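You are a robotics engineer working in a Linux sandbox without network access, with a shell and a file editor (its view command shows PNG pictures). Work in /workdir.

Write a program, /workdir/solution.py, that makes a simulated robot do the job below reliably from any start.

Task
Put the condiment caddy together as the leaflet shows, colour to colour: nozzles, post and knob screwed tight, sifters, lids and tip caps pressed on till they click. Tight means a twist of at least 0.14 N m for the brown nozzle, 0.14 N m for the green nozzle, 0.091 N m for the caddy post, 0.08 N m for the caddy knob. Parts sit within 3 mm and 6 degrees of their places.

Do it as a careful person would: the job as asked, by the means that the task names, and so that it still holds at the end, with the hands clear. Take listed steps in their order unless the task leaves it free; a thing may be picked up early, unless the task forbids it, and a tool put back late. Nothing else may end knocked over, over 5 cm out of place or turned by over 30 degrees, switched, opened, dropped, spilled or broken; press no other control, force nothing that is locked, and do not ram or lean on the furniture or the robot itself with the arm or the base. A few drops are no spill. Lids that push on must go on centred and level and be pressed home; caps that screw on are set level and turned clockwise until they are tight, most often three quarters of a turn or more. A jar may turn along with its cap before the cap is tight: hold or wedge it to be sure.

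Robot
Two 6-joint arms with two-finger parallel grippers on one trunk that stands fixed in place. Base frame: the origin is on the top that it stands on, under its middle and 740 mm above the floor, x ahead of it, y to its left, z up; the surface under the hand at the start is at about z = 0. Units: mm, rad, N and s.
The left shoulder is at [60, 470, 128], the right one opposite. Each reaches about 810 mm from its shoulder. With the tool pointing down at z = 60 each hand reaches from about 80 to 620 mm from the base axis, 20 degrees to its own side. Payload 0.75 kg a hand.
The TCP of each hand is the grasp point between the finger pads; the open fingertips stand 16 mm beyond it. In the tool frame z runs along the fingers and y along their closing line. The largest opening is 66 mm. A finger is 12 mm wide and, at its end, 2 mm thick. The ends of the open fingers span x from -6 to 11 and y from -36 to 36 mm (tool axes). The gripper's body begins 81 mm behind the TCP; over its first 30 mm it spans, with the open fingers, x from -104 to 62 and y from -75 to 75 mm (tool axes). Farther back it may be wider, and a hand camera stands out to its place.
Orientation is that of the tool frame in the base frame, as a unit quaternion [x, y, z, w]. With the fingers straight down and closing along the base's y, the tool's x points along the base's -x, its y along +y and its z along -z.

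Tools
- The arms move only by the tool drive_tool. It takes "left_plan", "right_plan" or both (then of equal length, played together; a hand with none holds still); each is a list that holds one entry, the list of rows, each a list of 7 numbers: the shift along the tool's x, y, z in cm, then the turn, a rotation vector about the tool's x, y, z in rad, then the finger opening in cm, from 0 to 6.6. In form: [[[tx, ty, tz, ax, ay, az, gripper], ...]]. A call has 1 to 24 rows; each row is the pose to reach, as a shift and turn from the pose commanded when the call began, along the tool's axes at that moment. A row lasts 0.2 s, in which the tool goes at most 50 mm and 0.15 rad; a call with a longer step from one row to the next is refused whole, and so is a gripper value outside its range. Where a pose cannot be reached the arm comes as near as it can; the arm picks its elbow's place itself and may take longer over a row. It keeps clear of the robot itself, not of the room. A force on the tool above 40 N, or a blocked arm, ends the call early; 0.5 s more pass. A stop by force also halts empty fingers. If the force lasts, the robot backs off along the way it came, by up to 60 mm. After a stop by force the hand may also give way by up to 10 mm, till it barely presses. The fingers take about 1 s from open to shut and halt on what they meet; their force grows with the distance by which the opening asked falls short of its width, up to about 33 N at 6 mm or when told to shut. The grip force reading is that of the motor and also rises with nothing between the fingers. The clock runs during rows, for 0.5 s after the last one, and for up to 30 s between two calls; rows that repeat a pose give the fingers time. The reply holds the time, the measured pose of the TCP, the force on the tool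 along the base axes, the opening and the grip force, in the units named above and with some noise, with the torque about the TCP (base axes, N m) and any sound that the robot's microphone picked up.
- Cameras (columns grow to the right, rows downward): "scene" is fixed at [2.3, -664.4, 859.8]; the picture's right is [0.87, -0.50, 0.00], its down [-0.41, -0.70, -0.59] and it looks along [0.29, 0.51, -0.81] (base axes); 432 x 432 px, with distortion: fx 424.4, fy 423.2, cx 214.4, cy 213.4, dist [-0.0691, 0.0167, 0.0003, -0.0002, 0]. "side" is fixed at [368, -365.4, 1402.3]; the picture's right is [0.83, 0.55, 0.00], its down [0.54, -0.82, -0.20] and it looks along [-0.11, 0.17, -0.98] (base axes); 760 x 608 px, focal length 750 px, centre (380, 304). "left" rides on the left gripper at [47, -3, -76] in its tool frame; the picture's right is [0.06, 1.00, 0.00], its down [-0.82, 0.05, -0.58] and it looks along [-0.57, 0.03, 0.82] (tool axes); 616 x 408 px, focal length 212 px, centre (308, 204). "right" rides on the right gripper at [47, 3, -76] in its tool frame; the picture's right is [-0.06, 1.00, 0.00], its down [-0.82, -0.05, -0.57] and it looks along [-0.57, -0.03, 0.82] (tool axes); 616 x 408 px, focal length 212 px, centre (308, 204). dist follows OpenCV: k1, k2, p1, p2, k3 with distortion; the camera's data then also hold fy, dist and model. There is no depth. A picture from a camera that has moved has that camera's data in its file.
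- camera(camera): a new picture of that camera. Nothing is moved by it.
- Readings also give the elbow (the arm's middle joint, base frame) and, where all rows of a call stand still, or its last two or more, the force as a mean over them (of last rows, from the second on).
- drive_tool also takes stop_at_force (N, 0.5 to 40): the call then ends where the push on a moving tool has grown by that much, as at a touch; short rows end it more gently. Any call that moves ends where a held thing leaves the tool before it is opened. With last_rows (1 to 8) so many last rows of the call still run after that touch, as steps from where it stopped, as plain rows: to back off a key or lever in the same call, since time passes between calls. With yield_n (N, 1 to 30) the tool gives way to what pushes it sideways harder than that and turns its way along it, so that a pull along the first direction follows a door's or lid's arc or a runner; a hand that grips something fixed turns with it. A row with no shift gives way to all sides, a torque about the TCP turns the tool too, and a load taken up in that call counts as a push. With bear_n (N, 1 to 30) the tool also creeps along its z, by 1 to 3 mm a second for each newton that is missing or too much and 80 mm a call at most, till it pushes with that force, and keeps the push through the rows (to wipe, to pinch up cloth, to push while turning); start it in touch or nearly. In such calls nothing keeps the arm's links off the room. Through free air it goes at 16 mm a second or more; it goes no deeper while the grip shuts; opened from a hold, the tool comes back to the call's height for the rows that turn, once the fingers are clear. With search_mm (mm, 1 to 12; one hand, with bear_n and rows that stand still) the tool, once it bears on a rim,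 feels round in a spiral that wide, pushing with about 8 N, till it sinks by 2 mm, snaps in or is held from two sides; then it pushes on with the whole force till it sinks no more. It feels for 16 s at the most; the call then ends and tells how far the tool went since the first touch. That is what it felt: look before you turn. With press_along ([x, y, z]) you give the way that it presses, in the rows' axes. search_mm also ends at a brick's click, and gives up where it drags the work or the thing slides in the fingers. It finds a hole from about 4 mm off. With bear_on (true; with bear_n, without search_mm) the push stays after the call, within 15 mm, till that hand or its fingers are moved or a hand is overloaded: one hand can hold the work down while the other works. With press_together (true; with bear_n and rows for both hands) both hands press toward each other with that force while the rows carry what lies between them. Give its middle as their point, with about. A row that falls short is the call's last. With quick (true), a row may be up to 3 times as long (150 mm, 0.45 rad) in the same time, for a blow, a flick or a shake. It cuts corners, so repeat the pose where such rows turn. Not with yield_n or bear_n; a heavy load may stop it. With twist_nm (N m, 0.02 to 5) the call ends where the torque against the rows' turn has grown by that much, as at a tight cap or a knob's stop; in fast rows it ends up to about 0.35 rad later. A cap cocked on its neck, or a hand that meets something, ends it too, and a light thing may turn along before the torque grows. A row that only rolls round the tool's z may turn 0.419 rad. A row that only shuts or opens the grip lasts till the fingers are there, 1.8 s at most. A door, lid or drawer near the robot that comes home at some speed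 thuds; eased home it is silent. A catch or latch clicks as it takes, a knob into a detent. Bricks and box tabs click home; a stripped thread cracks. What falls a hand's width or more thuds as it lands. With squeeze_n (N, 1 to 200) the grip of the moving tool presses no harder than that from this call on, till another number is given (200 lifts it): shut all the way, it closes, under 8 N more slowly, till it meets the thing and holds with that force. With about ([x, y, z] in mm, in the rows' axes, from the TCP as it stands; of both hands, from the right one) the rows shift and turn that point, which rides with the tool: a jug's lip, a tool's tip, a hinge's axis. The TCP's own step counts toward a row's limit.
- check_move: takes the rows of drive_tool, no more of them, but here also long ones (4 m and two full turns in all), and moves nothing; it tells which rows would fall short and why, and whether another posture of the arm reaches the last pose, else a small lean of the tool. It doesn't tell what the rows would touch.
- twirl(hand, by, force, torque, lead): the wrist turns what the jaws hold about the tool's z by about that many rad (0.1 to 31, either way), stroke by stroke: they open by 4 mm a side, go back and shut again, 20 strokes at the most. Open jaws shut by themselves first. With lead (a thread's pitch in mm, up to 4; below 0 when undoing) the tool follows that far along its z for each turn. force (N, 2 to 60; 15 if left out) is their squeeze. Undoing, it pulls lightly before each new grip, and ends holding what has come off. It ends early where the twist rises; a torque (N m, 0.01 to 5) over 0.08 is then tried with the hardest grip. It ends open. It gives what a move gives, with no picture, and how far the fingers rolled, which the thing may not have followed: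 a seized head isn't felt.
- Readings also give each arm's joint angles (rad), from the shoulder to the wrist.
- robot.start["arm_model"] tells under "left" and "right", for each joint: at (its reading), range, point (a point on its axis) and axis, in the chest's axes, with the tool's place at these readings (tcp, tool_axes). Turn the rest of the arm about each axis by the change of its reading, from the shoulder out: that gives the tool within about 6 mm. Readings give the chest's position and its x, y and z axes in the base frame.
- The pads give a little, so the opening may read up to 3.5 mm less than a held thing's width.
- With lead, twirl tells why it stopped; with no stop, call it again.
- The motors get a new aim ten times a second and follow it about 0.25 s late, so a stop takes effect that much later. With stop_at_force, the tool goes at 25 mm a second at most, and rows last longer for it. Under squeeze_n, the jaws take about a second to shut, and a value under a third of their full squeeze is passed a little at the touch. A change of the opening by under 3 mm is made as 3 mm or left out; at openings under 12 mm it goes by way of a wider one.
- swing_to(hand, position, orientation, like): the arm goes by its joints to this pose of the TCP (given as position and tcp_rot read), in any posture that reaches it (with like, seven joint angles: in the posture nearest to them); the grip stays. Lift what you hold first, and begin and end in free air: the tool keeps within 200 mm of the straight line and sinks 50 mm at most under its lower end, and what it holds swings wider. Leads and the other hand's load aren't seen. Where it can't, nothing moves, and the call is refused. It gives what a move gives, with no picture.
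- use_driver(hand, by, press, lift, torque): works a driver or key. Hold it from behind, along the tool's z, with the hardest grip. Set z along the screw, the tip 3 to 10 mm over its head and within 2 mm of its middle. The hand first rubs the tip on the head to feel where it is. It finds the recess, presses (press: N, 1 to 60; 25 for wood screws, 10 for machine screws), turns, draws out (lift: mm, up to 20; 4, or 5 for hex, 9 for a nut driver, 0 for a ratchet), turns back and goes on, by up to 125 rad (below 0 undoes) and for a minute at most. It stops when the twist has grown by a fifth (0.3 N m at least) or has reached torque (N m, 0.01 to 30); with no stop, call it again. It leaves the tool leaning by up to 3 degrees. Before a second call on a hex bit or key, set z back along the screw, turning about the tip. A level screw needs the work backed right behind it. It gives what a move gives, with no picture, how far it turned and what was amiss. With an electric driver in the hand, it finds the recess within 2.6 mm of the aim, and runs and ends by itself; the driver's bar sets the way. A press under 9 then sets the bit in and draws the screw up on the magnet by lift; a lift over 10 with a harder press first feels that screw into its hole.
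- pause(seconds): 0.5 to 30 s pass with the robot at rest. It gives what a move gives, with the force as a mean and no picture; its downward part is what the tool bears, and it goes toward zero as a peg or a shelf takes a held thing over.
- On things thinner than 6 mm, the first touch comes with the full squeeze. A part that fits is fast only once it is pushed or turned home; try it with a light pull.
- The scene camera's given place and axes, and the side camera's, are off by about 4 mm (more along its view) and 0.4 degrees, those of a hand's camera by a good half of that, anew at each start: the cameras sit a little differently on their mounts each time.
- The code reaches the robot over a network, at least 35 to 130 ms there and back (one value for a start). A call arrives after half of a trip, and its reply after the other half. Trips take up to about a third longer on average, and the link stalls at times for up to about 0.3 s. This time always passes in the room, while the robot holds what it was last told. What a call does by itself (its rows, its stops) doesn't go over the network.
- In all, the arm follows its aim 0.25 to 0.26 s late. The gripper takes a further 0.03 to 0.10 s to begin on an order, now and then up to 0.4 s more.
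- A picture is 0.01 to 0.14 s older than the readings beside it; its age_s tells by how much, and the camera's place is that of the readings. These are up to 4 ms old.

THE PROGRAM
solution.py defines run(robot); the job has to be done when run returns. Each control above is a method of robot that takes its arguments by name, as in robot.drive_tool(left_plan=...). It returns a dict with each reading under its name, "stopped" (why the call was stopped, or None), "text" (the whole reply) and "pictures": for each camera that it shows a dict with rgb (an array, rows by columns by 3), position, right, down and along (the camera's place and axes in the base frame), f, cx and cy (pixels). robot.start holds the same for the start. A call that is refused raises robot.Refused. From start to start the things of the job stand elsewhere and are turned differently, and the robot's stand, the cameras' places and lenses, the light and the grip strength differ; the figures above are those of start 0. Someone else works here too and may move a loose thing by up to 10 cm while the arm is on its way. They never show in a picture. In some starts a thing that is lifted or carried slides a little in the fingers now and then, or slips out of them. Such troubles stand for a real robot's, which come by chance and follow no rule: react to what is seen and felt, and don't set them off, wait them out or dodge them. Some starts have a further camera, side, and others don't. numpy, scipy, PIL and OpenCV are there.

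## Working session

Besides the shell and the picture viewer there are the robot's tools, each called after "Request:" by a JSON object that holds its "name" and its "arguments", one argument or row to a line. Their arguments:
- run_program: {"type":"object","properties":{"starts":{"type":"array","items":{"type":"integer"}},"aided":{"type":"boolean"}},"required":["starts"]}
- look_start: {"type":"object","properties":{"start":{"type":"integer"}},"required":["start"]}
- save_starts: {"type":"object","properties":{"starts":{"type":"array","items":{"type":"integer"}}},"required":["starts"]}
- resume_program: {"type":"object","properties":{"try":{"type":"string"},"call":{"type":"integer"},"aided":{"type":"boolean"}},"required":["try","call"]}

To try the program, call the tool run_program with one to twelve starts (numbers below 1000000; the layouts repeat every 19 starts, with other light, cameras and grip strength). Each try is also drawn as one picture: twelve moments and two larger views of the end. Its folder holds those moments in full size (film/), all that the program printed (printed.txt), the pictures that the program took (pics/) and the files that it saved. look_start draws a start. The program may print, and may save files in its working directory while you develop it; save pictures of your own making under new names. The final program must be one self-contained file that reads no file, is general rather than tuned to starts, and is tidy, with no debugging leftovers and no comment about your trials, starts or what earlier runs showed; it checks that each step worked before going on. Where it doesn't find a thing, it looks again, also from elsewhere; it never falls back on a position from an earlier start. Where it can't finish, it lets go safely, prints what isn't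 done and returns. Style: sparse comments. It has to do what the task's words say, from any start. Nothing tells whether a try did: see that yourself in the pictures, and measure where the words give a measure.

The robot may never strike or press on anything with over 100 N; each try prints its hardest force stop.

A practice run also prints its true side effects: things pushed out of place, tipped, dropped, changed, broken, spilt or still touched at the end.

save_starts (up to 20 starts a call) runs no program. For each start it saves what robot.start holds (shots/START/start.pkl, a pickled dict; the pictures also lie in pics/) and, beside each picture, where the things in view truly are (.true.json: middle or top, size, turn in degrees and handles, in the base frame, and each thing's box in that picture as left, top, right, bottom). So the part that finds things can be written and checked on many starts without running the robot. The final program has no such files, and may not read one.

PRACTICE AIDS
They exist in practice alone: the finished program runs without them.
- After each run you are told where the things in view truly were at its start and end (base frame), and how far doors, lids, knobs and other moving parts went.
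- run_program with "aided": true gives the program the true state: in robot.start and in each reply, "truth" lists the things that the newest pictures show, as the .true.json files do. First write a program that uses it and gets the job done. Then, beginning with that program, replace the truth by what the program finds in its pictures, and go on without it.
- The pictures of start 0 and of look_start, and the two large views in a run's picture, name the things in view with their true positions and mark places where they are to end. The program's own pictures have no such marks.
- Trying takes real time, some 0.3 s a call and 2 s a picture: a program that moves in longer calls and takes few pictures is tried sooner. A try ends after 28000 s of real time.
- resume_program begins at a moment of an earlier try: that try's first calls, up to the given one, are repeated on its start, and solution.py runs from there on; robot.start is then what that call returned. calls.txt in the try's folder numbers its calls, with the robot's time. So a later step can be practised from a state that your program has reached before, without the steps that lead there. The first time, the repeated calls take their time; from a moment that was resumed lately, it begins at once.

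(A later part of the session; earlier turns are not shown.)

```bash
cd /workdir && cat src/b_vision.py
```

```text
# ---------------------------------------------------------------- seeing

class Picture:
    """A hand camera's picture, with the joint readings that belong to it."""

    def __init__(self, arm, data):
        self.arm, self.f = arm, data['f']
        self.centre = np.array([data['cx'], data['cy']]) - 0.5
        place, axes = camera_pose(data)
        R = axes @ arm.mount[1].T
        self.q = inverse(place - R @ arm.mount[0] - arm.shoulder, R)
        self.rgb = cv2.GaussianBlur(data['rgb'].astype(np.float32), (0, 0), 0.6)
        self.size = np.array(self.rgb.shape[1::-1])
        self.shift = np.zeros(6)
        self.fingers = arm.finger_outlines()
        self.mask()
        self.balance()

    def mask(self):
        """Marks where the fingers leave the view free."""
        self.free = np.ones(self.rgb.shape[:2], np.uint8)
        place, axes = self.arm.camera_in_tool()
        for sign, finger in zip((-1, 1), self.fingers):
            uv = self.pixels((finger - place) @ axes)
            far = [uv[3] + 3 * (uv[3] - uv[2]), (self.centre[0] + sign * 2000, 2000), uv[0] + (sign * 400, 10)]
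            cv2.fillPoly(self.free, [np.vstack([uv, far]).round().astype(np.int32)], 0)
        self.free = cv2.erode(self.free, np.ones((7, 7)))

    def balance(self):
        """Scales the colours so that the trays are white and of value 1."""
        rgb = self.rgb[::3, ::3][self.free[::3, ::3] > 0] + 1
        pale = rgb[rgb.min(1) > 0.8 * rgb.max(1)]
        pale = pale[pale.min(1) > 0.8 * np.percentile(rgb.max(1), 70)]
        if len(pale) > 500 and len(self.arm.casts) < 5:
            pale = pale[pale[:, 2] >= np.median(pale[:, 2])]
            self.arm.casts.append(np.median(pale / pale.mean(1, keepdims=True), 0))
        cast = np.median(self.arm.casts, 0) if self.arm.casts else np.ones(3)
        level = np.percentile((rgb / cast).max(1), 88)
        self.plain = (self.rgb / (cast * level)).astype(np.float32)

    def pose(self):
        p, R = self.arm.pose(self.q)
        place, axes = self.arm.camera_in_tool()
        return p + R @ place + self.shift[:3], rot(self.shift[3:]) @ R @ axes

    def pixels(self, local):
        return self.f * local[..., :2] / np.maximum(local[..., 2:], 1) + self.centre

    def project(self, X):
        eye, axes = self.pose()
        return self.pixels((X - eye) @ axes)

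    def shows(self, uv):
        return sample(self.free, uv, cv2.INTER_NEAREST) > 0


def camera_pose(data):
    u, _, v = np.linalg.svd(np.array([data['right'], data['down'], data['along']], float).T)
    return np.array(data['position'], float), u @ v


def sample(image, uv, how=cv2.INTER_LINEAR, outside=0.0):
    grid = np.ascontiguousarray(uv, np.float32)
    out = cv2.remap(image, grid.reshape(-1, 1 if grid.ndim < 3 else grid.shape[-2], 2), None, how, borderValue=outside)
    return out.reshape(grid.shape[:-1] + image.shape[2:])


class Edges:
    """The edges that a picture shows near those expected of a thing at a pose."""

    def __init__(self, pic, thing, p, R, others, spread):
        eye, axes = pic.pose()
        step = 3.2 * max(norm(p + R[:, 2] * thing.height / 2 - eye), 70) / pic.f
        X, T, N, outline, colours = thing.edges((eye - p) @ R, step)
        X, T, N = p + X @ R.T, T @ R.T, N @ R.T
        local = (X - eye) @ axes
        uv = pic.pixels(local)
        keep = (local[:, 2] > 25) & (uv > 4).all(1) & (uv < pic.size - 5).all(1)
        solids = [(thing, (p, R))] + [(other, other.pose()) for other in others]
        if thing.kind != 'fingers':
            keep &= pic.shows(uv)
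            for solid, pose in solids:
                if keep.any():
                    keep[keep] = ~solid.hides((X + 0.25 * N)[keep], eye, pose=pose)
        X, T, N, outline, colours, local, uv = (a[keep] for a in (X, T, N, outline, colours, local, uv))
        self.count, self.uv, self.outline = len(X), uv, outline
        if self.count < 10:
            return
        across = np.cross(T, X - eye)
        across *= np.sign((across * N).sum(1) + 1e-9)[:, None]
        # An outline before a ground of its own colour shows no better than an inner edge.
        behind = X + 1.5 * unit(across) + 250 * unit(X - eye)
        for solid, pose in solids:
            if any(colour in colours for _, _, colour in solid.pieces):
                outline &= ~solid.hides(behind, eye, colours, pose)
        normal = (across @ axes)[:, :2]
        across *= (pic.f / local[:, 2] / (norm(normal) + 1e-9))[:, None]
        normal = unit(normal)
        self.J = np.c_[across, np.cross(X - p, across)]
        self.spread = np.sqrt(((self.J @ spread) * self.J).sum(1).max())
        reach = np.clip(np.ceil(2.5 * self.spread), 3, 16)
        s = np.arange(-reach - 2.5, reach + 2.6, 0.5)
        line = uv[:, None] + normal[:, None] * s[:, None]
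        rgb = sum(sample(pic.plain, line + k * normal[:, None, ::-1] * [1, -1], cv2.INTER_CUBIC) for k in (-1, 0, 1)) / 3
        r, g, b = np.moveaxis(rgb[:, 5:-3] - rgb[:, 3:-5], 2, 0)
        slope = np.sqrt(((r + g + b) / 3) ** 2 + (r - g) ** 2 + ((r + g) / 2 - b) ** 2)
        before, mid, after = slope[:, :-2], slope[:, 1:-1], slope[:, 2:]
        weight = (mid >= before) * (mid > after) * mid ** 2 / (mid ** 2 + 0.03 ** 2)
        favour = 0.6 + 0.4 * mid / (mid + 0.08)
        for colour in set(colours) - {None}:
            mine = colours == colour
            like = likeness(rgb[mine], colour)
            weight[mine] *= np.where(outline[mine, None], 0.15 + 0.85 * np.maximum(like[:, :-10], like[:, 2:-8]), 0.7)
            favour[mine] *= np.where(outline[mine, None], 1 - 0.5 * like[:, 9:-1], 1)
        place = s[5:-5] + 0.25 * np.clip((after - before) / np.maximum(2 * mid - before - after, 1e-9), -1, 1)
        best = np.argsort(-weight * favour, 1)[:, :int(2 + reach // 3)]
        self.place, self.weight, self.favour = (np.take_along_axis(a, best, 1) for a in (place, weight * favour, favour))

    def match(self, shifts, blur):
        miss = (shifts @ self.J.T)[..., None] - self.place
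        return self.weight / (1 + 0.5 * (miss / blur) ** 2) ** 2

    def settle(self, shift, prior, origin, blurs):
        """Pulls a pose shift onto the edges; gives it with the edges' information on it."""
        for blur in blurs:
            fit = self.match(shift, blur)
            pick = fit.argmax(1)[:, None]
            w, place = np.take_along_axis(fit, pick, 1)[:, 0], np.take_along_axis(self.place, pick, 1)[:, 0]
            w = w / (0.6 + blur ** 2)
            info, pull = self.J.T @ (self.J * w[:, None]), self.J.T @ (w * place)
            shift = origin + prior @ np.linalg.solve(np.eye(6) + info @ prior, pull - info @ origin)
        return shift, info, pull

    def search(self, prior):
        """The best shift among many that are drawn from the prior."""
        size, axes = np.linalg.eigh(prior)
        draws = DRAWS[:60 if self.spread < 1.5 else None]
        shifts = (draws * np.sqrt(np.maximum(size, 0))) @ axes.T
        blur = max(0.9, self.spread / 4)
        scores = self.match(shifts, blur).max(2).sum(1) - 0.5 * (draws ** 2).sum(1)
        inverse_prior = np.linalg.inv(prior + 1e-9 * np.eye(6))
        tries = [self.settle(shifts[i], prior, np.zeros(6), np.geomspace(blur, 0.6, 6))[0]
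                 for i in np.argsort(-scores)[:3 if self.spread < 1.5 else 8]]
        return max(tries, key=lambda x: self.match(x, 0.6).max(1).sum() - 0.5 * x @ inverse_prior @ x)

    def quality(self, shift):
        """How much of the outline is there, and on how many points that rests. Inner edges count where they show."""
        match = (self.match(shift, 0.9) / self.favour).max(1)
        evidence = np.where(self.outline, 1, 0.1 + 0.3 * match).sum()
        return match @ np.where(self.outline, 1, 0.4) / evidence, evidence


DRAWS = np.random.default_rng(1).normal(size=(900, 6)) * np.linspace(0, 1.3, 900)[:, None] ** 0.25


def spread(xy, z, tilt, yaw=1e-4):
    return np.diag(np.square([xy, xy, z, tilt, tilt, yaw]))


class World:
    """The filter. Its state: 18 errors for each arm, 6 for the picture in work, 6 for each thing."""

    ARM = np.diag(np.square([0.05] * 6 + [6] * 3 + [0.006] * 3 + [2.5] * 3 + [0.006] * 3))
    PICTURE = slice(36, 42)

    def __init__(self, arms):
        self.arms, self.things = arms, []
        self.P = np.zeros((42, 42))
        self.P[:18, :18] = self.P[18:36, 18:36] = self.ARM

    def save(self):
        return self.P.copy(), [arm.errors.copy() for arm in self.arms], [(t, t.p, t.R) for t in self.things]

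    def restore(self, saved):
        P, errors, poses = saved
        self.P[:len(P), :len(P)] = P
        for arm, values in zip(self.arms, errors):
            arm.errors = values
        self.things = [thing for thing, _, _ in poses]
        for thing, p, R in poses:
            thing.p, thing.R = p, R

    def forget(self, slot, cov):
        self.P[slot] = 0
        self.P[:, slot] = 0
        self.P[slot, slot] = cov

    def put(self, thing, p, R, cov, hand=None):
        """Starts tracking a thing anew at a pose."""
        if thing.slot is None:
            thing.slot = slice(len(self.P), len(self.P) + 6)
            self.P = np.pad(self.P, (0, 6))
        if thing not in self.things:
            self.things.append(thing)
        thing.p, thing.R, thing.hand = np.array(p, float), R, hand
        self.forget(thing.slot, cov)

    def mount(self, thing, base, offset, cov):
        """Starts tracking a thing that stands on another, at an offset in that one's frame."""
        self.put(thing, base.p + base.R @ offset, base.R, cov)
        A = carry(thing.p - base.p)
        self.P[thing.slot] = A @ self.P[base.slot]
        self.P[:, thing.slot] = self.P[:, base.slot] @ A.T
        self.P[thing.slot, thing.slot] += cov
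        thing.support = base

    def lose(self, thing):
        if thing in self.things:
            self.things.remove(thing)
        thing.hand = thing.support = None
        thing.seated = False

    def borne(self, base):
        """A thing and all that stands on it."""
        return [base] + [t for child in self.things if child.support is base for t in self.borne(child)]

    def stir(self, base, cov):
        """Allows for a thing having moved, together with what it bears."""
        A = np.zeros((len(self.P), 6))
        for thing in self.borne(base):
            A[thing.slot] = carry(thing.p - base.p)
        self.P += A @ cov @ A.T

    def gain(self, pic, thing, p):
        """How the state moves a thing at p against a picture's camera."""
        arm = pic.arm
        tip, R = arm.pose(pic.q)
        eye = pic.pose()[0]
        G = np.zeros((6, len(self.P)))

        def rigid(axes, pivot):
            return np.block([[axes, np.cross(axes.T, p - pivot).T], [0 * EYE, axes]])

        G[:, arm.slot.start + 12:arm.slot.stop] = -rigid(R, eye)
        if thing.hand is None:
            axes, places = arm.joints(pic.q)
            G[:, arm.slot.start:arm.slot.start + 6] = -np.c_[np.cross(axes, p - places), axes].T
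            G[:, arm.slot.start + 6:arm.slot.start + 12] = -rigid(EYE, arm.shoulder)
            G[:, self.PICTURE] = -rigid(EYE, eye)
        if thing.slot:
            G[:, thing.slot] = np.eye(6) if thing.hand is None else np.kron(np.eye(2), R)
        return G

    def update(self, pic, G, info, pull):
        PG = self.P @ G.T
        K = PG @ np.linalg.inv(np.eye(len(G)) + info @ G @ PG)
        step = K @ pull
        self.P -= K @ info @ PG.T
        self.P = (self.P + self.P.T) / 2
        pic.shift += step[self.PICTURE]
        for arm in self.arms:
            arm.errors += step[arm.slot]
        for thing in self.things:
            thing.p, thing.R = thing.p + step[thing.slot][:3], rot(step[thing.slot][3:]) @ thing.R

    def pose_in(self, pic, thing):
        """A thing's pose; one in the camera's own hand keeps its place against that camera."""
        if thing.hand is not pic.arm:
            return thing.pose()
        eye, axes = pic.pose()
        place, mount = pic.arm.camera_in_tool()
        R = axes @ mount.T
        return eye + R @ (thing.p - place), R @ thing.R

    def fit(self, pic, thing, p, R, prior):
        """Fits a thing to a picture: quality, number of edge points, shift, information and pull."""
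        others = [t for t in self.things if t is not thing and t.pieces]
        edges = Edges(pic, thing, p, R, others, prior)
        if edges.count < 10:
            return None
        first = edges.search(prior)
        edges = Edges(pic, thing, p + first[:3], rot(first[3:]) @ R, others, 0 * prior)
        if edges.count < 10:
            return None
        shift, info, pull = edges.settle(np.zeros(6), prior, -first, (0.9, 0.7, 0.6, 0.6))
        floor = np.linalg.inv(np.eye(6) + info @ spread(0.12, 0.2, 0.12 / thing.extent, 0.12 / thing.extent))
        return *edges.quality(shift), first + shift, floor @ info, floor @ (pull + info @ first)

    def track(self, pic, thing):
        """Updates the state from one thing; gives how well it was seen, or None if it is not in view."""
        p, R = self.pose_in(pic, thing)
        G = self.gain(pic, thing, p)
        fit = self.fit(pic, thing, p, R, G @ self.P @ G.T)
        if fit is None:
            return None
        quality, count, _, info, pull = fit
        if quality > 0.42 + 1.5 / count:
            self.update(pic, G, info, pull)
        return quality if count >= 12 else None

    def begin(self, pic):
        pic.shift[:] = 0
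        self.forget(self.PICTURE, spread(0.35, 0.35, 0.0018, 0.0018))

    def observe(self, pic):
        """Tracks all things in a picture, the large ones first."""
        self.begin(pic)
        things = [t for t in self.things if not t.hand]
        things.sort(key=lambda t: (t.kind != 'caddy', t.kind != 'tray', np.trace(self.P[t.slot, t.slot])))
        return {thing: self.track(pic, thing) for thing in things}


def carry(lever):
    """How a small rigid motion shows at a point that is a lever away."""
    return np.block([[EYE, np.cross(EYE, lever).T], [0 * EYE, EYE]])
```

```bash
cd /workdir && cat src/c_arm.py
```

```text
# ---------------------------------------------------------------- moving

FRICTION = np.array([5, 10, 9.5, 4, 3, 6]) / 1000
STIFFNESS = np.array([50, 260, 180, 40, 80, 8]) * 1000.0
REACH = 597.0


class Arm:
    """One arm, moved by true poses; it makes up for the errors of its readings and for friction."""

    def __init__(self, robot, side):
        self.robot, self.side = robot, side
        self.sign = 1 if side == 'left' else -1
        self.shoulder = np.array([60.0, 470 * self.sign, 128])
        self.slot = slice(0, 18) if side == 'left' else slice(18, 36)
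        self.errors = np.zeros(18)
        self.casts = []
        self.held = None
        self.wall = -600.0
        self.sounds, self.drags = [], [0.05]
        self.opening = 66.0
        self.read(robot.start)
        p, R = forward(self.q)[:2]
        place, axes = camera_pose(robot.start['pictures'][side])
        self.mount = (place - self.shoulder - p) @ R, R.T @ axes
        self.aim = self.q.copy()
        # For each joint: the lead of the command over the reading at rest, and its half play.
        self.play = np.c_[np.zeros(6), FRICTION]
        self.doubt = np.array([np.diag([0.008 ** 2, (0.3 * d) ** 2]) for d in FRICTION])

    def read(self, reply):
        self.reply = reply
        R = Rotation.from_quat(reply[self.side + '_tcp_rot']).as_matrix()
        self.q = inverse(np.array(reply[self.side + '_position']) - self.shoulder, R)
        self.width = reply[self.side + '_gripper_width']
        self.force = np.array(reply.get(self.side + '_mean force', reply[self.side + '_force']))
        self.twist = reply[self.side + '_wrist_torque'][2]
        self.sounds += [text for text in reply['text'].splitlines() if text.startswith('heard')]

    def pose(self, q=None):
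        p, R = forward((self.q if q is None else q) + self.errors[:6])[:2]
        base = rot(self.errors[9:12])
        return self.shoulder + self.errors[6:9] + base @ p, base @ R

    def joints(self, q):
        axes, places = forward(q + self.errors[:6])[2:]
        base = rot(self.errors[9:12])
        return axes @ base.T, self.shoulder + self.errors[6:9] + places @ base.T

    def camera_in_tool(self):
        return self.mount[0] + self.errors[12:15], rot(self.errors[15:]) @ self.mount[1]

    def finger_outlines(self):
        return [(FINGER + [0, self.width / 2, 0]) * [1, sign, 1] for sign in (-1, 1)]

    def solve(self, p, R):
        """The readings at which the tool truly has a pose."""
        base = rot(self.errors[9:12])
        return inverse((p - self.shoulder - self.errors[6:9]) @ base, base.T @ R) - self.errors[:6]

    def reaches(self, q, slack=0.0):
        """Whether readings lie within the joints' ranges, clear of a straight elbow or wrist and of the wall."""
        bend, wrist = q[2] + min(self.errors[2], 0), q[4] + min(self.errors[4], 0)
        inside = np.minimum(q - RANGES[0], RANGES[1] - q).min()
        elbow = self.shoulder[1] + (LINKS[1] @ [np.cos(q[1]), 0, np.sin(q[1])]) * np.sin(q[0])
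        return bool(min(inside - 0.05, (bend - 0.42) / 3, wrist - 0.25, (elbow - self.wall - 110) / 200) > -slack)

    def spare(self, p):
        """How much farther than some places the arm reaches with its fingers down."""
        return REACH - norm(p + LINKS[5, 0] * UP - self.shoulder - self.errors[6:9])

    def nearest(self, p, R):
        """A pose's place, drawn toward the shoulder or away from it till the arm reaches it."""
        out = (p - self.shoulder) * [1, 1, 0]
        for shift in np.arange(0, 200, 4.0) * np.sign(300 - norm(out)):
            if self.reaches(self.solve(p + shift * unit(out), R)):
                return p + shift * unit(out)
        return None

    def route(self, poses, speed=30.0, start=None):
        """Readings along straight lines through poses, a row apart."""
        p0, R0 = start or self.pose()
        q0 = self.solve(p0, R0)
        out = []
        for p, R in poses:
            q = self.solve(p, R)
            # The roll is split off so that the wrist goes the way that its range allows.
            roll = q[5] - q0[5] - (q[0] - q0[0])
            rest = rotvec(R @ (R0 @ rot(UP * roll)).T)
            count = int(max(norm(p - p0) / speed, (abs(roll) + norm(rest)) / 0.125, abs(q - q0)[:3].max() / 0.15)) + 1
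            for t in np.arange(1, count + 1) / count:
                out.append(self.solve(p0 + t * (p - p0), rot(t * rest) @ R0 @ rot(UP * t * roll)))
            p0, R0, q0 = p, R, q
        return np.array(out)

    def send(self, aims, **options):
        """Commands a list of joint aims, in as few calls as the rows' limits allow."""
        poses = [forward(self.aim)[:2]]
        steps = []
        for last, aim in zip([self.aim] + list(aims), aims):
            p, R = forward(aim)[:2]
            turn = max(norm(rotvec(R.T @ poses[-1][1])), abs(aim - last)[5] - abs(aim - last)[0])
            count = int(max(norm(p - poses[-1][0]) / 47, turn / (0.143 if (aim - last)[:5].any() else 0.41))) + 1
            steps += [last + (aim - last) * (k + 1) / count for k in range(count)]
            poses += [forward(q)[:2] for q in steps[-count:]]
        for first in range(0, len(steps), 24):
            p0, R0 = poses[first]
            rows = [[*((p - p0) @ R0 / 10).tolist(), *rotvec(R0.T @ R).tolist(), self.opening / 10]
                    for p, R in poses[first + 1:first + 25]]
            self.read(self.robot.drive_tool(**{self.side + '_plan': [rows]}, **options))
            self.aim = steps[first + len(rows) - 1]
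            if self.reply['stopped']:
                self.rebase()
                return False
        return True

    def rebase(self):
        """The commanded pose is not known exactly after a stop."""
        self.aim = self.q + self.play[:, 0]
        self.doubt[:, 0, 0] += 0.008 ** 2

    def leads(self, route):
        """Aims for a route, each joint led through its play; and the way that each joint went last."""
        aim, last, ways, aims = self.aim, self.q, np.zeros(6), []
        for q in route:
            moving = abs(q - last) > [0.0008, 0.0008, 0.001, 0.0015, 0.0015, 0.004]
            ways = np.where(moving, np.sign(q - last), ways)
            aim = np.where(moving, q + self.play[:, 0] + ways * self.play[:, 1], aim)
            last = np.where(moving, q, last)
            aims.append(aim)
        return aims, ways

    def learn(self, before, ways):
        """Learns each joint's play from where it came to rest in free air."""
        travel = abs(self.q - before)
        for i in np.flatnonzero(ways):
            self.doubt[i] += np.diag([(0.004 * travel.max()) ** 2 + 0.0003 ** 2, 0.0001 ** 2])
            h = np.array([1, ways[i]])
            k = self.doubt[i] @ h / (h @ self.doubt[i] @ h + 0.0015 ** 2)
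            self.play[i] += k * (self.aim[i] - self.q[i] - h @ self.play[i])
            self.doubt[i] -= np.outer(k, h @ self.doubt[i])
        self.play[:, 1] = np.clip(self.play[:, 1], 0.3 * FRICTION, 3 * FRICTION)

    def move(self, poses, speed=30.0, within=None):
        """Goes through poses in free air, and corrects the last one till it is within some mm."""
        p, R = poses[-1]
        for _ in range(5):
            route = self.route(poses, speed)
            if len(route) > 1 and abs(route[-1] - route[-2]).max() > 0.02:
                route = np.insert(route, -1, 0.8 * route[-1] + 0.2 * route[-2], 0)
            before = self.q
            aims, ways = self.leads(route)
            if not self.send(aims):
                raise Trouble(f'the {self.side} arm was stopped: {self.reply["stopped"]}')
            self.learn(before, ways)
            at, turned = self.pose()
            if within is None or (norm(at - p) < within and norm(rotvec(turned.T @ R)) < 0.012 * within):
                return
            poses = [(p, R)]

    def springs(self, force):
        """The lead of the joints' aims with which the tool pushes with a force."""
        axes, places = self.joints(self.q)
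        return np.cross(axes, self.pose()[0] - places) @ force / STIFFNESS

    def relax(self):
        self.send([self.q + self.play[:, 0]] * 2)

    def push(self, force):
        """Bears down with a force on what the tool has met."""
        rest, lead = np.r_[(self.q + self.play[:, 0])[:5], self.aim[5]], 0.9 * force
        for _ in range(4):
            if abs(self.force[2] - force) < 1.5 + force / 40:
                break
            if not self.send([rest + self.springs(-lead * UP)] * 3):
                break
            lead = np.clip(lead + 0.9 * (force - self.force[2]), 0, force + 10)

    def roll(self, angle, pace=0.4, **options):
        """Turns the last joint alone, clockwise from above; tells whether it went all the way."""
        count = int(abs(angle) / pace - 1e-6) + 1
        return self.send(self.aim + np.outer(np.arange(1, count + 1) * angle / count, np.eye(6)[5]), **options)

    def mean_twist(self):
        first = self.twist
        self.send([self.aim])
        return (first + self.twist) / 2

    def clicked(self):
        return any(word in sound for sound in self.sounds for word in ('snap', 'click'))

    def grip(self, opening):
        self.opening = float(np.clip(opening, 0, 66))
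        self.send([self.aim] * 2)

    def snap(self):
        pic = Picture(self, self.robot.camera(camera=self.side)['pictures'][self.side])
        self.q = pic.q
        return pic
```

```bash
cd /workdir && cat src/d_find.py src/e_plan.py
```

```text
# ---------------------------------------------------------------- finding

def ground(x0, x1, y0, y1, z, step):
    x, y = np.meshgrid(np.arange(x0, x1, step), np.arange(y0, y1, step), indexing='ij')
    return np.dstack([x, y, 0 * x + z])


def band(distance, lo, hi):
    inside = (distance >= lo) & (distance <= hi)
    return inside / inside.sum()


def correlate(image, kernel):
    return cv2.filter2D(image.astype(np.float32), -1, kernel.astype(np.float32), borderType=cv2.BORDER_CONSTANT)


def find_caddy(world, pic, caddy):
    """Finds the caddy by its coloured rings, even if the camera's pose is far off."""
    grid = ground(60, 600, -400, 400, 30, 2.0)
    uv = pic.project(grid)
    rgb, shown = sample(pic.plain, uv), pic.shows(uv)
    r = norm(ground(-44, 45, -44, 45, 0, 2.0))
    rings = [i for i, name in enumerate(RINGS) if name not in ('brown', 'grey')]
    maps = []
    for i in rings:
        like = likeness(rgb, RINGS[i]) * shown
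        maps.append(np.max([correlate(like, band(r, 21 * k, 26 * k) - band(r, 0, 11 * k) - band(r, 33 * k, 38 * k))
                            for k in (0.87, 1, 1.13)], 0))
    wide = [cv2.dilate(np.clip(m, 0, 0.6), np.ones((7, 7))) + m / 20 for m in maps]
    best = (0,)
    for yaw in np.arange(0, TURN, 0.08):
        for k in (0.87, 1, 1.13):
            cells = (k * RING_CENTRES[rings] @ rot(UP * yaw).T / 2)[:, :2].round().astype(int)
            total = sum(np.roll(m, -c, (0, 1)) for m, c in zip(wide, cells))
            if total.max() > best[0]:
                best = total.max(), yaw, np.array(np.unravel_index(total.argmax(), total.shape)), cells
    if best[0] < 1.6:
        return False
    _, yaw, middle, cells = best
    marks = []
    for i, m, (a, b) in zip(rings, maps, np.maximum(middle + cells - 5, 0)):
        window = m[a:a + 11, b:b + 11]
        if window.size and window.max() > 0.3:
            marks.append((RING_CENTRES[i] + 30 * UP, uv[a:a + 11, b:b + 11].reshape(-1, 2)[window.argmax()]))
    if len(marks) < 3:
        return False
    saved = world.save()
    known = caddy in world.things
    if known:
        world.stir(caddy, spread(1e-3, 1e-3, 1e-5))
    else:
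        world.put(caddy, grid[tuple(middle)] * [1, 1, 0], rot(UP * yaw), spread(60, 0.05, 3e-4, 0.3))
    world.begin(pic)
    for noise in (12, 5, 2):
        J, miss = [], []
        for local, seen in marks:
            X = caddy.p + caddy.R @ local
            J.append(np.transpose(pic.project(X + EYE) - pic.project(X)) @ carry(X - caddy.p)[:3] / noise)
            miss.append((seen - pic.project(X)) / noise)
        J = np.vstack(J)
        world.update(pic, world.gain(pic, caddy, caddy.p), J.T @ J, J.T @ np.concatenate(miss))
    if (world.track(pic, caddy) or 0) > 0.55:
        return True
    world.restore(saved)
    return False


def find_tray(pics, sign):
    """The pose of a tray on one side: a white oblong on a top that isn't white."""
    grid = ground(-100, 760, -800, 800, 9, 4.0)
    total, seen = 0, 0
    for pic in pics:
        uv = pic.project(grid)
        rgb = sample(pic.plain, uv)
        shown = pic.shows(uv) & (norm(grid - pic.pose()[0]) < 640) & (rgb.max(2) > 0.25)
        total = total + shown * (2 * likeness(rgb, 'white') - 1)
        seen = seen + shown
    white = total / np.maximum(seen, 1)
    best = 0.42, None
    for yaw in np.arange(-TURN / 4, TURN / 4, TURN / 72):
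        d = tray_distance(ground(-208, 209, -208, 209, 0, 4.0) @ rot(UP * yaw))
        scores = correlate(white, (band(d, -14, 0) - band(d, 0, 14) + band(d, -999, 0)) / 3)
        scores[(sign * grid[..., 1] < 0) | (grid[..., 0] > 480)] = 0
        if scores.max() > best[0]:
            best = scores.max(), (grid.reshape(-1, 3)[scores.argmax()] * [1, 1, 0], rot(UP * yaw))
    return best[1]


def tray_distance(local):
    """Signed distance to a tray's outline, for points in its frame."""
    d = abs(local[..., :2]) - TRAY_HALF + TRAY_CORNER
    return norm(np.maximum(d, 0)) + np.minimum(d.max(-1), 0) - TRAY_CORNER


def floor_at(world, X):
    """The height of what a loose thing would lie on."""
    z = np.zeros(X.shape[:-1])
    for thing in world.things:
        if thing.kind == 'tray':
            z = np.where(tray_distance((X - thing.p) @ thing.R) < 0, TRAY_FLOOR, z)
        elif thing.kind == 'caddy':
            z = np.where(norm((X - thing.p)[..., :2]) < thing.radius, DECK, z)
    return z


def unexplained(world, pic, colour):
    """A picture's likeness to a colour, and where it shows neither fingers nor a known part."""
    free = pic.free.copy()
    e = heading(np.arange(20) * TURN / 20)
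    eye, axes = pic.pose()
    for thing in world.things:
        p, R = thing.pose()
        for shape, at, tint in thing.pieces:
            if (thing.kind != 'caddy' or tint == colour or tint == 'steel') and (p - eye) @ axes[:, 2] > 10:
                circles = [pic.project(p + (at + (r + 0.7) * e + z * UP) @ R.T).clip(-3000, 3000) for r, z in shape if r > 0]
                for pair in zip(circles, circles[1:]):
                    cv2.fillConvexPoly(free, cv2.convexHull(np.vstack(pair).round().astype(np.int32)), 0)
    return likeness(pic.plain, colour), free


def postures(thing, fallen):
    """The ways in which a thing may rest: its axes and its middle's height."""
    out = [(EYE, thing.height / 2)]
    if thing.kind in ('tip cap', 'shaker', 'cruet', 'post') and (fallen or thing.kind == 'tip cap'):
        count = 12 if thing.kind == 'tip cap' else 24
        out += [(rot(UP * a) @ rot([0, TURN / 4, 0]), thing.radius) for a in np.arange(count) * TURN / count]
    return out


def outline_scores(pics, maps, thing, R, middles):
    """How well a thing's outline parts its colour from other colours, at many places."""
    total, count = np.zeros(len(middles)), np.zeros(len(middles))
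    blocks = np.unique((middles[:, :2] // 48).astype(int), axis=0, return_inverse=True)[1].ravel()
    for block in range(blocks.max() + 1):
        mine = blocks == block
        feet = middles[mine] - R[:, 2] * thing.height / 2
        for pic, (like, free) in zip(pics, maps):
            if norm(pic.pose()[0] - feet.mean(0)) > 480 or not pic.shows(pic.project(middles[mine])).any():
                continue
            eye = (pic.pose()[0] - feet.mean(0)) @ R
            X, T, N, outline, _ = thing.edges(eye, thing.extent / 4)
            across = unit(np.cross(T, X - eye))
            across *= np.sign((across * N).sum(1))[:, None]
            far = X + 3 * across
            keep = outline & ~cuts(thing.pieces[0][0], far + 300 * unit(far - eye), eye)
            inner, outer = (pic.project(feet[:, None] + (X + k * across)[keep] @ R.T) for k in (-2.5, 3))
            known, beside = (sample(free, uv, cv2.INTER_NEAREST) for uv in (inner, outer))
            weight = 1 / (keep.sum() + 1)
            contrast = np.minimum(norm(sample(pic.plain, inner) - sample(pic.plain, outer)) / 0.25, 1)
            inside = sample(like, inner)
            step = inside * contrast if thing.colour in ('steel', 'wood') else inside - sample(like, outer)
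            total[mine] += weight * (known * np.where(beside, (step + inside * contrast) / 2, 0.4 * inside)).sum(1)
            count[mine] += weight * known.sum(1)
    return total / (count + 0.5)


def holes(pics, thing, p, R):
    """How spotted the top of a thing is."""
    X = p + (np.vstack([r * heading(np.arange(24) * TURN / 24) for r in (4, 7, 9, 11)]) + thing.height * UP) @ R.T
    marks = []
    for pic in pics:
        uv = pic.project(X)
        if pic.shows(uv).all():
            value = sample(pic.plain, uv).max(1)
            marks.append(1 - np.percentile(value, 6) / np.percentile(value, 60))
    return np.median(marks) if marks else 0.15


def candidates(world, pics, thing, grid, fallen=False):
    """Where a thing may be, as (score, p, R), the best first."""
    maps = [unexplained(world, pic, thing.colour) for pic in pics]
    peaks, kept = [], {}
    for R, lift in postures(thing, fallen):
        if lift not in kept:
            middles = grid + lift * UP
            core = 0.6 * min(thing.radius, lift) * np.vstack([EYE, -EYE[:2]])
            total, count = 0, 0.3
            for pic, (like, free) in zip(pics, maps):
                uv = pic.project(middles[:, None] + core)
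                known = sample(free, uv, cv2.INTER_NEAREST) * (norm(middles - pic.pose()[0]) < 480)[:, None]
                total, count = total + (known * sample(like, uv)).mean(1), count + known.mean(1)
            kept[lift] = middles[total / count > (0.2 if thing.colour == 'steel' else 0.4)]
        middles = kept[lift]
        scores = outline_scores(pics, maps, thing, R, middles) if len(middles) else np.zeros(1)
        for _ in range(3):
            i = scores.argmax()
            if scores[i] > 0.15:
                peaks.append((scores[i], middles[i] - R[:, 2] * thing.height / 2, R))
                scores[norm(middles - middles[i]) < thing.radius] = 0
    peaks.sort(key=lambda peak: -peak[0])
    out = []
    for score, p, R in peaks[:3 if len(kept) == 1 else 7]:
        if score < 0.6 * peaks[0][0]:
            break
        prior = spread(2.0, 0.4, 0.002, 0.15 if R[2, 2] < 0.5 else 1e-4)
        fits = [fit for fit in (world.fit(pic, thing, p, R, prior) for pic in pics) if fit]
        quality = sum(fit[0] * fit[1] for fit in fits) / (sum(fit[1] for fit in fits) + 10)
        score = 0.6 * quality + 0.4 * score
        if thing.kind in ('lid', 'sifter'):
            spotted = np.clip((holes(pics, thing, p, R) - 0.08) / 0.14, 0, 1)
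            score -= 0.25 * (spotted if thing.kind == 'lid' else 1 - spotted)
        out.append((score, p, R))
    return sorted(out, key=lambda c: -c[0])


# ---------------------------------------------------------------- keeping clear

# The hand as balls (x, y, z, radius) in the tool frame; a finger's y counts from its pad.
FINGER_BALLS = np.array([
    (0.5, 1.3, 14.5, 1.8), (4, 1.3, 14.5, 1.8), (7.5, 1.3, 14.5, 1.8), (-1, 3, 8, 3), (3.5, 3, 8, 3), (8, 3, 8, 3),
    (-3, 5, 0, 4.8), (2.5, 5, 0, 4.8), (8, 5, 0, 4.8), (-5, 8.5, -12, 7.5), (7, 8.5, -12, 7.5), (-8, 12.5, -24, 10),
    (7, 12.5, -24, 10), (-11, 15, -38, 12), (11, 15, -38, 12), (-15, 17, -52, 13), (19, 17, -52, 13),
    (-7, 17, -68, 14), (8, 17, -68, 14)])
BODY_BALLS = np.array(
    [(x, y, -92, 17) for x in (-6, 6) for y in np.linspace(-64, 64, 7)]
    + [(x, y, z, 21) for x, z in ((-92, -115), (-70, -122)) for y in (-10, 10)]
    + [(-22, 0, -100, 17), (22, 0, -100, 17), (52, 0, -87, 15), (-46, 0, -125, 17), (0, 0, -140, 38), (0, 0, -195, 45)])


def hand_balls(opening):
    finger = FINGER_BALLS + [0, opening / 2, 0, 0]
    return np.vstack([finger, finger * [1, -1, 1, 1], BODY_BALLS])


def thing_balls(thing, p, R):
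    """Balls that fill a thing at a pose."""
    r = min(thing.radius / 2, 6)
    ring = (thing.radius - r) * heading(np.arange(8) * TURN / 8)
    X = np.vstack([ring + z * UP for z in np.linspace(r, thing.height - r, int(thing.height / 22) + 2)])
    return np.c_[p + X @ R.T, np.full(len(X), r)]


class Room:
    """What stands about, as upright tubes (x, y, outer radius, inner radius, top)."""

    def __init__(self, world, skip=()):
        self.world = world
        tubes = [(0, 0, 60, -99, 900)] + [(60, y, r, -999, top) for y in (-470, 470) for r, top in ((125, 30), (60, 190))]
        self.trays = [t for t in world.things if t.kind == 'tray']
        for thing in world.things:
            if thing in skip or thing.hand or not thing.pieces:
                continue
            if thing.R[2, 2] < 0.95:
                ends = thing.p + np.outer(np.linspace(0.25, 0.75, int(thing.height / 30) + 2) * thing.height, thing.R[:, 2])
                tubes += [(x, y, 1.15 * thing.radius, -99, z + thing.radius) for x, y, z in ends]
                continue
            for shape, at, _ in thing.pieces:
                inner = shape[-1, 0] if len(thing.pieces) > 1 and shape[-1, 0] else -999
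                for (r0, z0), (r1, z1) in zip(shape, shape[1:]):
                    if z1 > z0:
                        x, y, z = thing.p + thing.R @ (at + z1 * UP)
                        tubes.append((x, y, max(r0, r1), inner, z))
        self.tubes = np.array(tubes, float)
        # The leaflet leans back from behind the trays.
        self.back = max([t.p[0] + abs(t.R[0, :2]) @ TRAY_HALF for t in self.trays], default=470) + 15

    def gaps(self, X):
        """Distances from points to the nearest thing that stands up from the floor."""
        x, y, outer, inner, top = self.tubes.T
        rho = np.hypot(X[..., :1] - x, X[..., 1:2] - y)
        sides = [(np.maximum(rho - outer, inner - rho), X[..., 2:] - top)]
        sides += [(abs(tray_distance((X - t.p) @ t.R)[..., None] + 2.5) - 2.5, X[..., 2:] - TRAY_RIM) for t in self.trays]
        out = np.minimum((self.back + 0.5 * X[..., 2] - X[..., 0]) * 0.89, X[..., 1] - self.world.arms[1].wall)
        for a, b in sides:
            out = np.minimum(out, (np.hypot(np.maximum(a, 0), np.maximum(b, 0)) + np.minimum(np.maximum(a, b), 0)).min(-1))
        return out

    def clearance(self, balls, poses):
        """The least gap of balls that ride with the tool, for each of some poses."""
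        X = np.array([p + balls[:, :3] @ R.T for p, R in poses])
        low = X[..., 2] - balls[:, 3] - floor_at(self.world, X)
        return np.minimum(self.gaps(X) - balls[:, 3], np.where(balls[:, 3] < 6.5, 12, 1) * low).min(1)


def line(a, b, R, step=8.0):
    return [(a + t * (b - a), R) for t in np.linspace(0, 1, int(norm(b - a) / step) + 2)]


def travel(world, arm, p, R, within=None):
    """Takes the tool to a pose over whatever stands in the way."""
    room = Room(world)
    balls = hand_balls(max(arm.opening, arm.width))
    if arm.held:
        balls = np.vstack([balls, thing_balls(arm.held, arm.held.p, arm.held.R)])
    p0, R0 = arm.pose()
    ends = room.clearance(balls, [(p0, R0), (p, R)])
    ways = [[]]
    for z in np.arange(max(p0[2], p[2]), 340, 25):
        a, b = (arm.nearest(np.array([*at[:2], z]), turned) for at, turned in ((p0, R0), (p, R)))
        if a is not None and b is not None:
            ways.append([(a, R0), (b, R)])
            out = ((a + b) / 2 - arm.shoulder) * [1, 1, 0]
            middle = tool(np.arctan2(out[1], out[0]))
            ways += [[(a, R0), (arm.shoulder * [1, 1, 0] + r * unit(out) + z * UP, middle), (b, R)] for r in (330,)]
    best = None
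    for via in ways:
        poses = via + [(p, R)]
        route = arm.route(poses, 14)
        if abs(np.diff(route, axis=0)).max(initial=0) > 0.5 or not all(arm.reaches(q, 0.04) for q in route[:-1]):
            continue
        along = [arm.pose(q) for q in route]
        at = np.array([pose[0] for pose in along])
        # Near the ends no more room can be asked for than there is.
        wanted = np.minimum(16, np.minimum(ends[0] - 1.5 + norm(at - p0) / 8, ends[1] - 1.5 + norm(at - p) / 8))
        spare = (room.clearance(balls, along) - wanted).min()
        if best is None or spare > best[0] + 1:
            best = spare, poses
        if spare >= 0:
            break
    if best is None or best[0] < -12:
        raise Trouble(f'no clear way for the {arm.side} arm')
    arm.move(best[1], 28 if arm.held else 38, within)
```

```bash
cd /workdir && cat src/f_bench.py
```

```text
# ---------------------------------------------------------------- handling parts

SHAKERS = ('yellow', 'red', 'grey', 'blue')
CRUETS = ('green', 'brown')

# Where a part is gripped: the height on it, how far beyond the TCP that lies, and its width there.
# The height of its seat on its base; how far above the seat it meets the base, and then comes to rest.
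Kind = namedtuple('Kind', 'colours base grip depth width seat entry rest')
KINDS = {
    'shaker': Kind(SHAKERS, 'caddy', 44, 2, 41, DECK, 16, 0),
    'sifter': Kind(SHAKERS, 'shaker', 8, 13, 34.5, 58, 10, 1),
    'lid': Kind(SHAKERS, 'sifter', 10, 10, 41.5, 3.3, 10.2, 1.3),
    'cruet': Kind(CRUETS, 'caddy', 68, 2, 41, DECK, 16, 0),
    'nozzle': Kind(CRUETS, 'cruet', 8, 10, 33, 98.5, 11.5, 6),
    'tip cap': Kind(CRUETS, 'nozzle', 14, 6, 17.5, 15, 20, 1.5),
    'post': Kind(['steel'], 'caddy', 120, 0, 14, DECK, 13, 4),
    'knob': Kind(['wood'], 'post', 20, 4, 34.5, 155, 13, 6.5),
}
# Turns of the thread, and the twist that makes it tight.
THREADS = {'nozzle': (1.5, 0.14), 'post': (4, 0.091), 'knob': (6, 0.08)}
# The wall at the table's right end stands this far from the middle of the right tray.
WALL = 385
YAWS = np.arange(-12, 12) * TURN / 24
FINGERTIP = np.array([3.7, 0, 16.5])


class Part(Thing):
    def __init__(self, kind, colour, base):
        super().__init__(kind, colour)
        self.spec, self.base = KINDS[kind], base
        self.offset = self.spec.seat * UP
        if base.kind == 'caddy' and colour in RINGS:
            self.offset = self.offset + RING_CENTRES[RINGS.index(colour)]
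        self.home = self.offset + getattr(base, 'home', 0)
        self.turned = 0.0

    def seat(self):
        return self.base.p + self.base.R @ self.offset

    def stands(self):
        return self.R[2, 2] > 0.9

    def lies(self):
        return abs(self.R[2, 2]) < 0.7

    def leeway(self, xy):
        """How a part may have moved on what it rests on."""
        return spread(xy, 0.1, 0.001, xy / 20 if self.lies() else 1e-4)


class Grip:
    """A way to take a part; the yaw counts from the part's heading if it lies on its side."""

    def __init__(self, arm, part, yaw, lean=0.0, spare=14.0):
        self.arm, self.part, self.yaw, self.lean = arm, part, yaw, lean
        self.opening = part.spec.width + spare

    def pose(self, back=0.0):
        part, axis = self.part, self.part.R[:, 2]
        if part.lies():
            R = tool(self.yaw + np.arctan2(axis[1], axis[0]), self.lean)
            point = np.array([FINGERTIP[0], 0, max(part.spec.depth, 21 - part.radius)])
        else:
            R = tool(self.yaw, self.lean)
            point = np.array([0 if part.kind in THREADS else 2.5, 0, part.spec.depth])
        return part.p + part.spec.grip * axis - R @ (point + back * UP), R

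    def clear(self):
        return clear_of(self.part, *self.pose())


def clear_of(part, p, R):
    """How far the tool must draw back from a pose for its fingertips to be past a part."""
    foot, axis = (part.p - p) @ R[:, 2], part.R[:, 2] @ R[:, 2]
    return FINGERTIP[2] + 1 - foot - min(0, part.height * axis) + part.radius * np.sqrt(max(1 - axis ** 2, 0))


def level(part):
    """The tool's axes that hold a part upright, or on its side if it is too far from that."""
    axis = DOWN @ part.R[:, 2]
    return between(axis, UP if axis[2] > 0.4 else unit(axis * [1, 1, 0])) @ DOWN


class Bench:
    """Finds the parts, takes them up and sets them down."""

    def __init__(self, robot):
        self.arms = [Arm(robot, 'left'), Arm(robot, 'right')]
        self.world = World(self.arms)
        self.caddy = Thing('caddy', 'wood')
        self.parts, self.busy = [], set(self.arms)
        for kind, spec in KINDS.items():
            for colour in spec.colours:
                bases = [t for t in self.parts if t.kind == spec.base and t.colour in (colour, 'steel')]
                self.parts.append(Part(kind, colour, bases[0] if bases else self.caddy))

    def park(self, arm):
        if arm in self.busy:
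            travel(self.world, arm, np.array([320, 440 * arm.sign, 250]), tool(0))
            self.busy.remove(arm)

    def use(self, arm):
        self.park(self.arms[arm is self.arms[0]])
        self.busy.add(arm)

    def look(self, arm):
        """Takes a picture, and gives how well it shows each thing where it is thought to be."""
        self.picture = arm.snap()
        return self.world.observe(self.picture)

    def view(self, arm, p, yaw):
        self.use(arm)
        R = tool(yaw)
        p = arm.nearest(np.array(p, float), R)
        if p is None:
            raise Trouble(f'the {arm.side} hand cannot look from there')
        travel(self.world, arm, p, R)
        return self.look(arm)

    def fit_fingers(self, pic):
        fingers = Thing('fingers', None, np.zeros(3))
        fingers.hand = pic.arm
        self.world.track(pic, fingers)
        pic.mask()

    def scan(self, arm):
        """Looks over one side of the table, and gives the pictures."""
        world, tray = self.world, None
        for x, y, yaw in ((285, 165, 0), (330, 80, 0), (200, 100, 0), (300, 260, -0.5), (290, 20, 0.4)):
            self.use(arm)
            travel(world, arm, arm.nearest(np.array([x, arm.sign * y, 290]), tool(arm.sign * yaw)), tool(arm.sign * yaw))
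            pics = [arm.snap()]
            self.fit_fingers(pics[0])
            if find_caddy(world, pics[0], self.caddy):
                break
        else:
            raise Trouble('the caddy was not found')
        for dx, dy, yaw in ((-75, 15, 0), (-20, 20, -0.9), (45, -45, 0), (20, 55, 0.9)):
            middle = tray.p if tray else self.caddy.p + [0, arm.sign * 275, 0]
            self.view(arm, middle + [dx, arm.sign * dy, 255], arm.sign * yaw)
            pics.append(self.picture)
            pose = None if tray else find_tray(pics, arm.sign)
            if pose:
                tray = Thing('tray', 'white')
                world.put(tray, *pose, spread(10, 0.05, 3e-4, 0.05))
                for pic in pics:
                    world.observe(pic)
        if tray and arm.side == 'right':
            arm.wall = tray.p[1] - WALL
        return pics

    def survey(self):
        """Finds the caddy, the trays and the parts, and learns the arms' errors from them."""
        world = self.world
        scans = [self.scan(arm) for arm in self.arms]
        pics = scans[0] + scans[1]
        # Once more, now that the filter is linearised near the truth.
        for thing in world.things:
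            world.forget(thing.slot, spread(20, 0.05, 3e-4, 0.03))
        for arm, scan in zip(self.arms, scans):
            world.forget(arm.slot, world.ARM)
            self.fit_fingers(scan[0])
        for pic in pics:
            world.observe(pic)
        grid = self.floor()
        # Clear finds come first, and of those the tall parts, since they hide others.
        order = ('cruet', 'shaker', 'nozzle', 'knob', 'sifter', 'lid', 'tip cap', 'post')
        for least, part in product((0.58, 0.42), sorted(self.parts, key=lambda t: order.index(t.kind))):
            if part not in world.things:
                self.detect(part, pics, grid[grid[:, 2] == TRAY_FLOOR], False, least)
        for pic in pics:
            world.observe(pic)

    def floor(self):
        grid = ground(60, Room(self.world).back + 20, -700, 700, 0, 3.0).reshape(-1, 3)
        grid[:, 2] = floor_at(self.world, grid)
        return grid

    def detect(self, part, pics, grid, fallen, least):
        found = candidates(self.world, pics, part, grid, fallen)
        if not found or found[0][0] < least:
            return False
        _, p, R = found[0]
        self.world.put(part, p, R, spread(2.5, 0.3, 0.003, 0.15 if abs(R[2, 2]) < 0.7 else 1e-4))
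        if part.kind == 'post' and part.stands() and p[2] > 1 and not any(t.kind == 'socket' for t in self.world.things):
            self.world.mount(Thing('socket', 'white'), part, np.zeros(3), spread(1, 0.1, 0.001))
            self.world.things[-1].support = None
        return True

    def search(self, part):
        """Looks for a part, first round the place where it was last, then everywhere."""
        places = [t.p for t in self.world.things if t.kind in ('tray', 'caddy')]
        places += [np.array([170.0, y, 0]) for y in (0, -250, 250)]
        if part.p is not None:
            places = [part.p] + sorted(places, key=lambda p: norm(p - part.p))
        for place in places:
            arm, pics = max(self.arms, key=lambda a: a.spare(place)), []
            for yaw in (0, 1.2, -1.2):
                with suppress(Trouble):
                    self.view(arm, place * [1, 1, 0] + 25 * heading(yaw) + 240 * UP, yaw)
                    pics.append(self.picture)
            grid = self.floor()
            if pics and self.detect(part, pics, grid[norm(grid - place * [1, 1, 0]) < 220], True, 0.45):
                for pic in pics:
                    self.world.observe(pic)
                return
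        raise Trouble(f'the {part.name} was not found')

    def plan_grip(self, part, arms, leans):
        """The grip with the most room round the fingers, or None."""
        room, axis = Room(self.world, [part, part.support]), part.R[:, 2]
        options = []
        for arm, lean, spare in product(arms, leans, (14, 8)):
            for yaw in (0, TURN / 2) if part.lies() else YAWS:
                grip = Grip(arm, part, yaw, lean, spare)
                p, R = grip.pose()
                top = grip.pose(grip.clear())[0]
                if part.lies() and R[:, 2] @ axis > 0.3:
                    continue
                if all(arm.reaches(arm.solve(at, R)) for at in (p, top, p + 20 * UP)):
                    gap = room.clearance(hand_balls(grip.opening), line(p, top, R)).min()
                    cost = 0.7 * abs(np.arctan2(-R[1, 0], -R[0, 0])) + 14 * abs(lean) - min(arm.spare(p), 60) / 20
                    if gap > 0.5:
                        options.append((min(gap, 9) + spare / 2 - cost, grip))
        return max(options, key=lambda o: o[0])[1] if options else None

    def sight(self, part, seen):
        if (seen[part] or 0) < 0.42:
            self.world.lose(part)
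            raise Trouble(f'the {part.name} is not where it was')

    def grasp(self, grip):
        """Closes the fingers on a part, with two looks at it on the way."""
        arm, part, world = grip.arm, grip.part, self.world
        arm.opening = grip.opening
        p, R = grip.pose()
        world.stir(part, part.leeway(2.5))
        above = p + (Grip(arm, part, grip.yaw).clear() + 40) * UP
        self.sight(part, self.view(arm, above, np.arctan2(-R[1, 0], -R[0, 0])))
        travel(world, arm, *grip.pose(grip.clear() + 2), within=1.5)
        world.stir(part, part.leeway(0.5))
        self.sight(part, self.look(arm))
        arm.move([grip.pose(grip.clear()), grip.pose()], 10, 0.7)
        arm.grip(0)
        if abs(arm.width - part.spec.width) > 3:
            world.lose(part)
            raise Trouble(f'the fingers did not close on the {part.name}')

    def take(self, grip):
        arm, part = grip.arm, grip.part
        self.grasp(grip)
        p, R = arm.pose()
        # The pads centre the part and turn it square to their closing line.
        axis, point = part.R[:, 2] @ R, (part.p + part.spec.grip * part.R[:, 2] - p) @ R * [1, 0, 1]
        square = between(axis, unit(axis * [1, 0, 1])) @ R.T @ part.R
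        self.world.put(part, point - part.spec.grip * square[:, 2], square, self.slack(part, square, 0.6, 0.5, 0.008), arm)
        arm.held, part.support = part, None
        lift = 42 if part.kind == 'post' else 22
        arm.move([(p + lift * UP, R)], 10)
        self.inspect(arm, True)

    @staticmethod
    def slack(part, R, x, z, tilt):
        """How a held part may lie otherwise in the fingers, turning about where they touch it."""
        A = carry(-part.spec.grip * R[:, 2])
        return A @ np.diag(np.square([x, 0.15, z, 0.003, tilt, 0.003])) @ A.T

    def inspect(self, arm, fresh=False):
        """Looks round with a part in the hand, and takes note if that has slid in the fingers."""
        part, world = arm.held, self.world
        if abs(arm.width - part.spec.width) > 4:
            raise Trouble(f'the {part.name} has slipped out')
        seen = self.look(arm)
        p, R = world.pose_in(self.picture, part)
        axes = np.kron(np.eye(2), R @ part.R.T)
        wide = self.slack(part, part.R, 3, 4, 0.1)
        stay, slide = (world.fit(self.picture, part, p, R, axes @ cov @ axes.T)
                       for cov in (self.slack(part, part.R, 0.4, 0.4, 0.006), wide))
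        slid = stay and slide and slide[0] > max(stay[0] + 0.1, 0.5)
        if slid:
            world.stir(part, wide)
        if slid or fresh:
            world.track(self.picture, part)
        return seen

    def lower(self, arm, goal, heights):
        """Lowers the tool step by step till it is held up; gives the height that it got to."""
        free = min(arm.force[2], 0) + 2
        for h in heights:
            aims = arm.leads(arm.route([goal(h)], 4))[0]
            if not arm.send(aims + aims[-1:]):
                raise Trouble(f'the {arm.side} arm was stopped: {arm.reply["stopped"]}')
            lag = arm.pose()[0][2] - goal(h)[0][2]
            if lag > 0.8 and lag + (arm.force[2] - free) / 4 > 2.5:
                break
        return h + lag

    def release(self, arm):
        arm.relax()
        arm.grip(arm.width + 10)
        arm.held = None

    def withdraw(self, arm, part):
        """Draws the open fingers off a part, and looks at it."""
        p, R = arm.pose()
        past = p - (clear_of(part, p, R) + 2) * R[:, 2]
        above = arm.nearest(past + 30 * UP, R)
        arm.move([(past, R)] + ([] if above is None else [(above, R)]), 14)
        return self.look(arm)

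    def spots(self, part):
        """Free, flat places that both hands reach, the best first."""
        grid = ground(120, 480, -225, 226, 0, 15.0).reshape(-1, 3)
        grid[:, 2] = floor_at(self.world, grid)
        room = Room(self.world)
        free = room.gaps(grid + 3 * UP) - part.radius
        reach = np.minimum(*(arm.spare(grid + (part.height + 25) * UP) for arm in self.arms))
        score = np.minimum(free, 35) + np.minimum(reach, 40) / 2 + np.minimum(room.gaps(grid + 70 * UP), 130) / 4
        score[(free < 12) | (reach < 4) | (grid[:, 2] > TRAY_FLOOR)] = 0
        out = []
        while score.max() > 0 and len(out) < 6:
            out.append(grid[score.argmax()])
            score[norm(grid - out[-1]) < 35] = 0
        return out

    def set_down(self, arm):
        """Sets the held part down where either hand can take it anew."""
        part, room = arm.held, Room(self.world)

        def pose(spot, yaw, h):
            R = rot(UP * yaw) @ level(part)
            axis = R @ part.R[:, 2]
            foot = spot if axis[2] > 0.5 else spot + part.radius * UP - part.spec.grip * axis
            return foot + h * UP - R @ part.p, R

        options = []
        for (rank, spot), yaw in product(enumerate(self.spots(part)), YAWS):
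            p, R = pose(spot, yaw, 0)
            back = p - (part.height - part.spec.grip + 25) * R[:, 2]
            if all(arm.reaches(arm.solve(at, R)) for at in (p, p + 25 * UP, back)):
                gap = room.clearance(hand_balls(part.spec.width + 10), line(p, back, R, 20)).min()
                axis = R @ part.R[:, 2]
                if axis[2] < 0.5:
                    gap = min(gap, room.clearance(thing_balls(part, part.p, part.R), [(p + 6 * UP, R)])[0])
                # A lying part is best taken from its top end, so that is turned toward the shoulder.
                cost = abs(yaw) if axis[2] > 0.5 else 12 * axis @ unit((spot - arm.shoulder) * [1, 1, 0])
                if gap > 3:
                    options.append((min(gap, 12) - cost - rank, spot, yaw))
        if not options:
            raise Trouble(f'there is no room to set the {part.name} down')
        goal = partial(pose, *max(options, key=lambda o: o[0])[1:])
        travel(self.world, arm, *goal(25))
        self.inspect(arm)
        arm.move([goal(4)], 10, 0.8)
        if self.lower(arm, goal, np.arange(1.5, -9, -2)) > 4:
            raise Trouble(f'the {part.name} met something above the table')
        p, R = part.pose()
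        self.release(arm)
        axis = R[:, 2]
        R = between(axis, UP if axis[2] > 0.5 else unit(axis * [1, 1, 0])) @ R
        p[2] = floor_at(self.world, p) + (0 if axis[2] > 0.5 else part.radius)
        self.world.put(part, p, R, spread(2, 0.2, 0.002, 1e-4 if axis[2] > 0.5 else 0.05))
        self.withdraw(arm, part)
```

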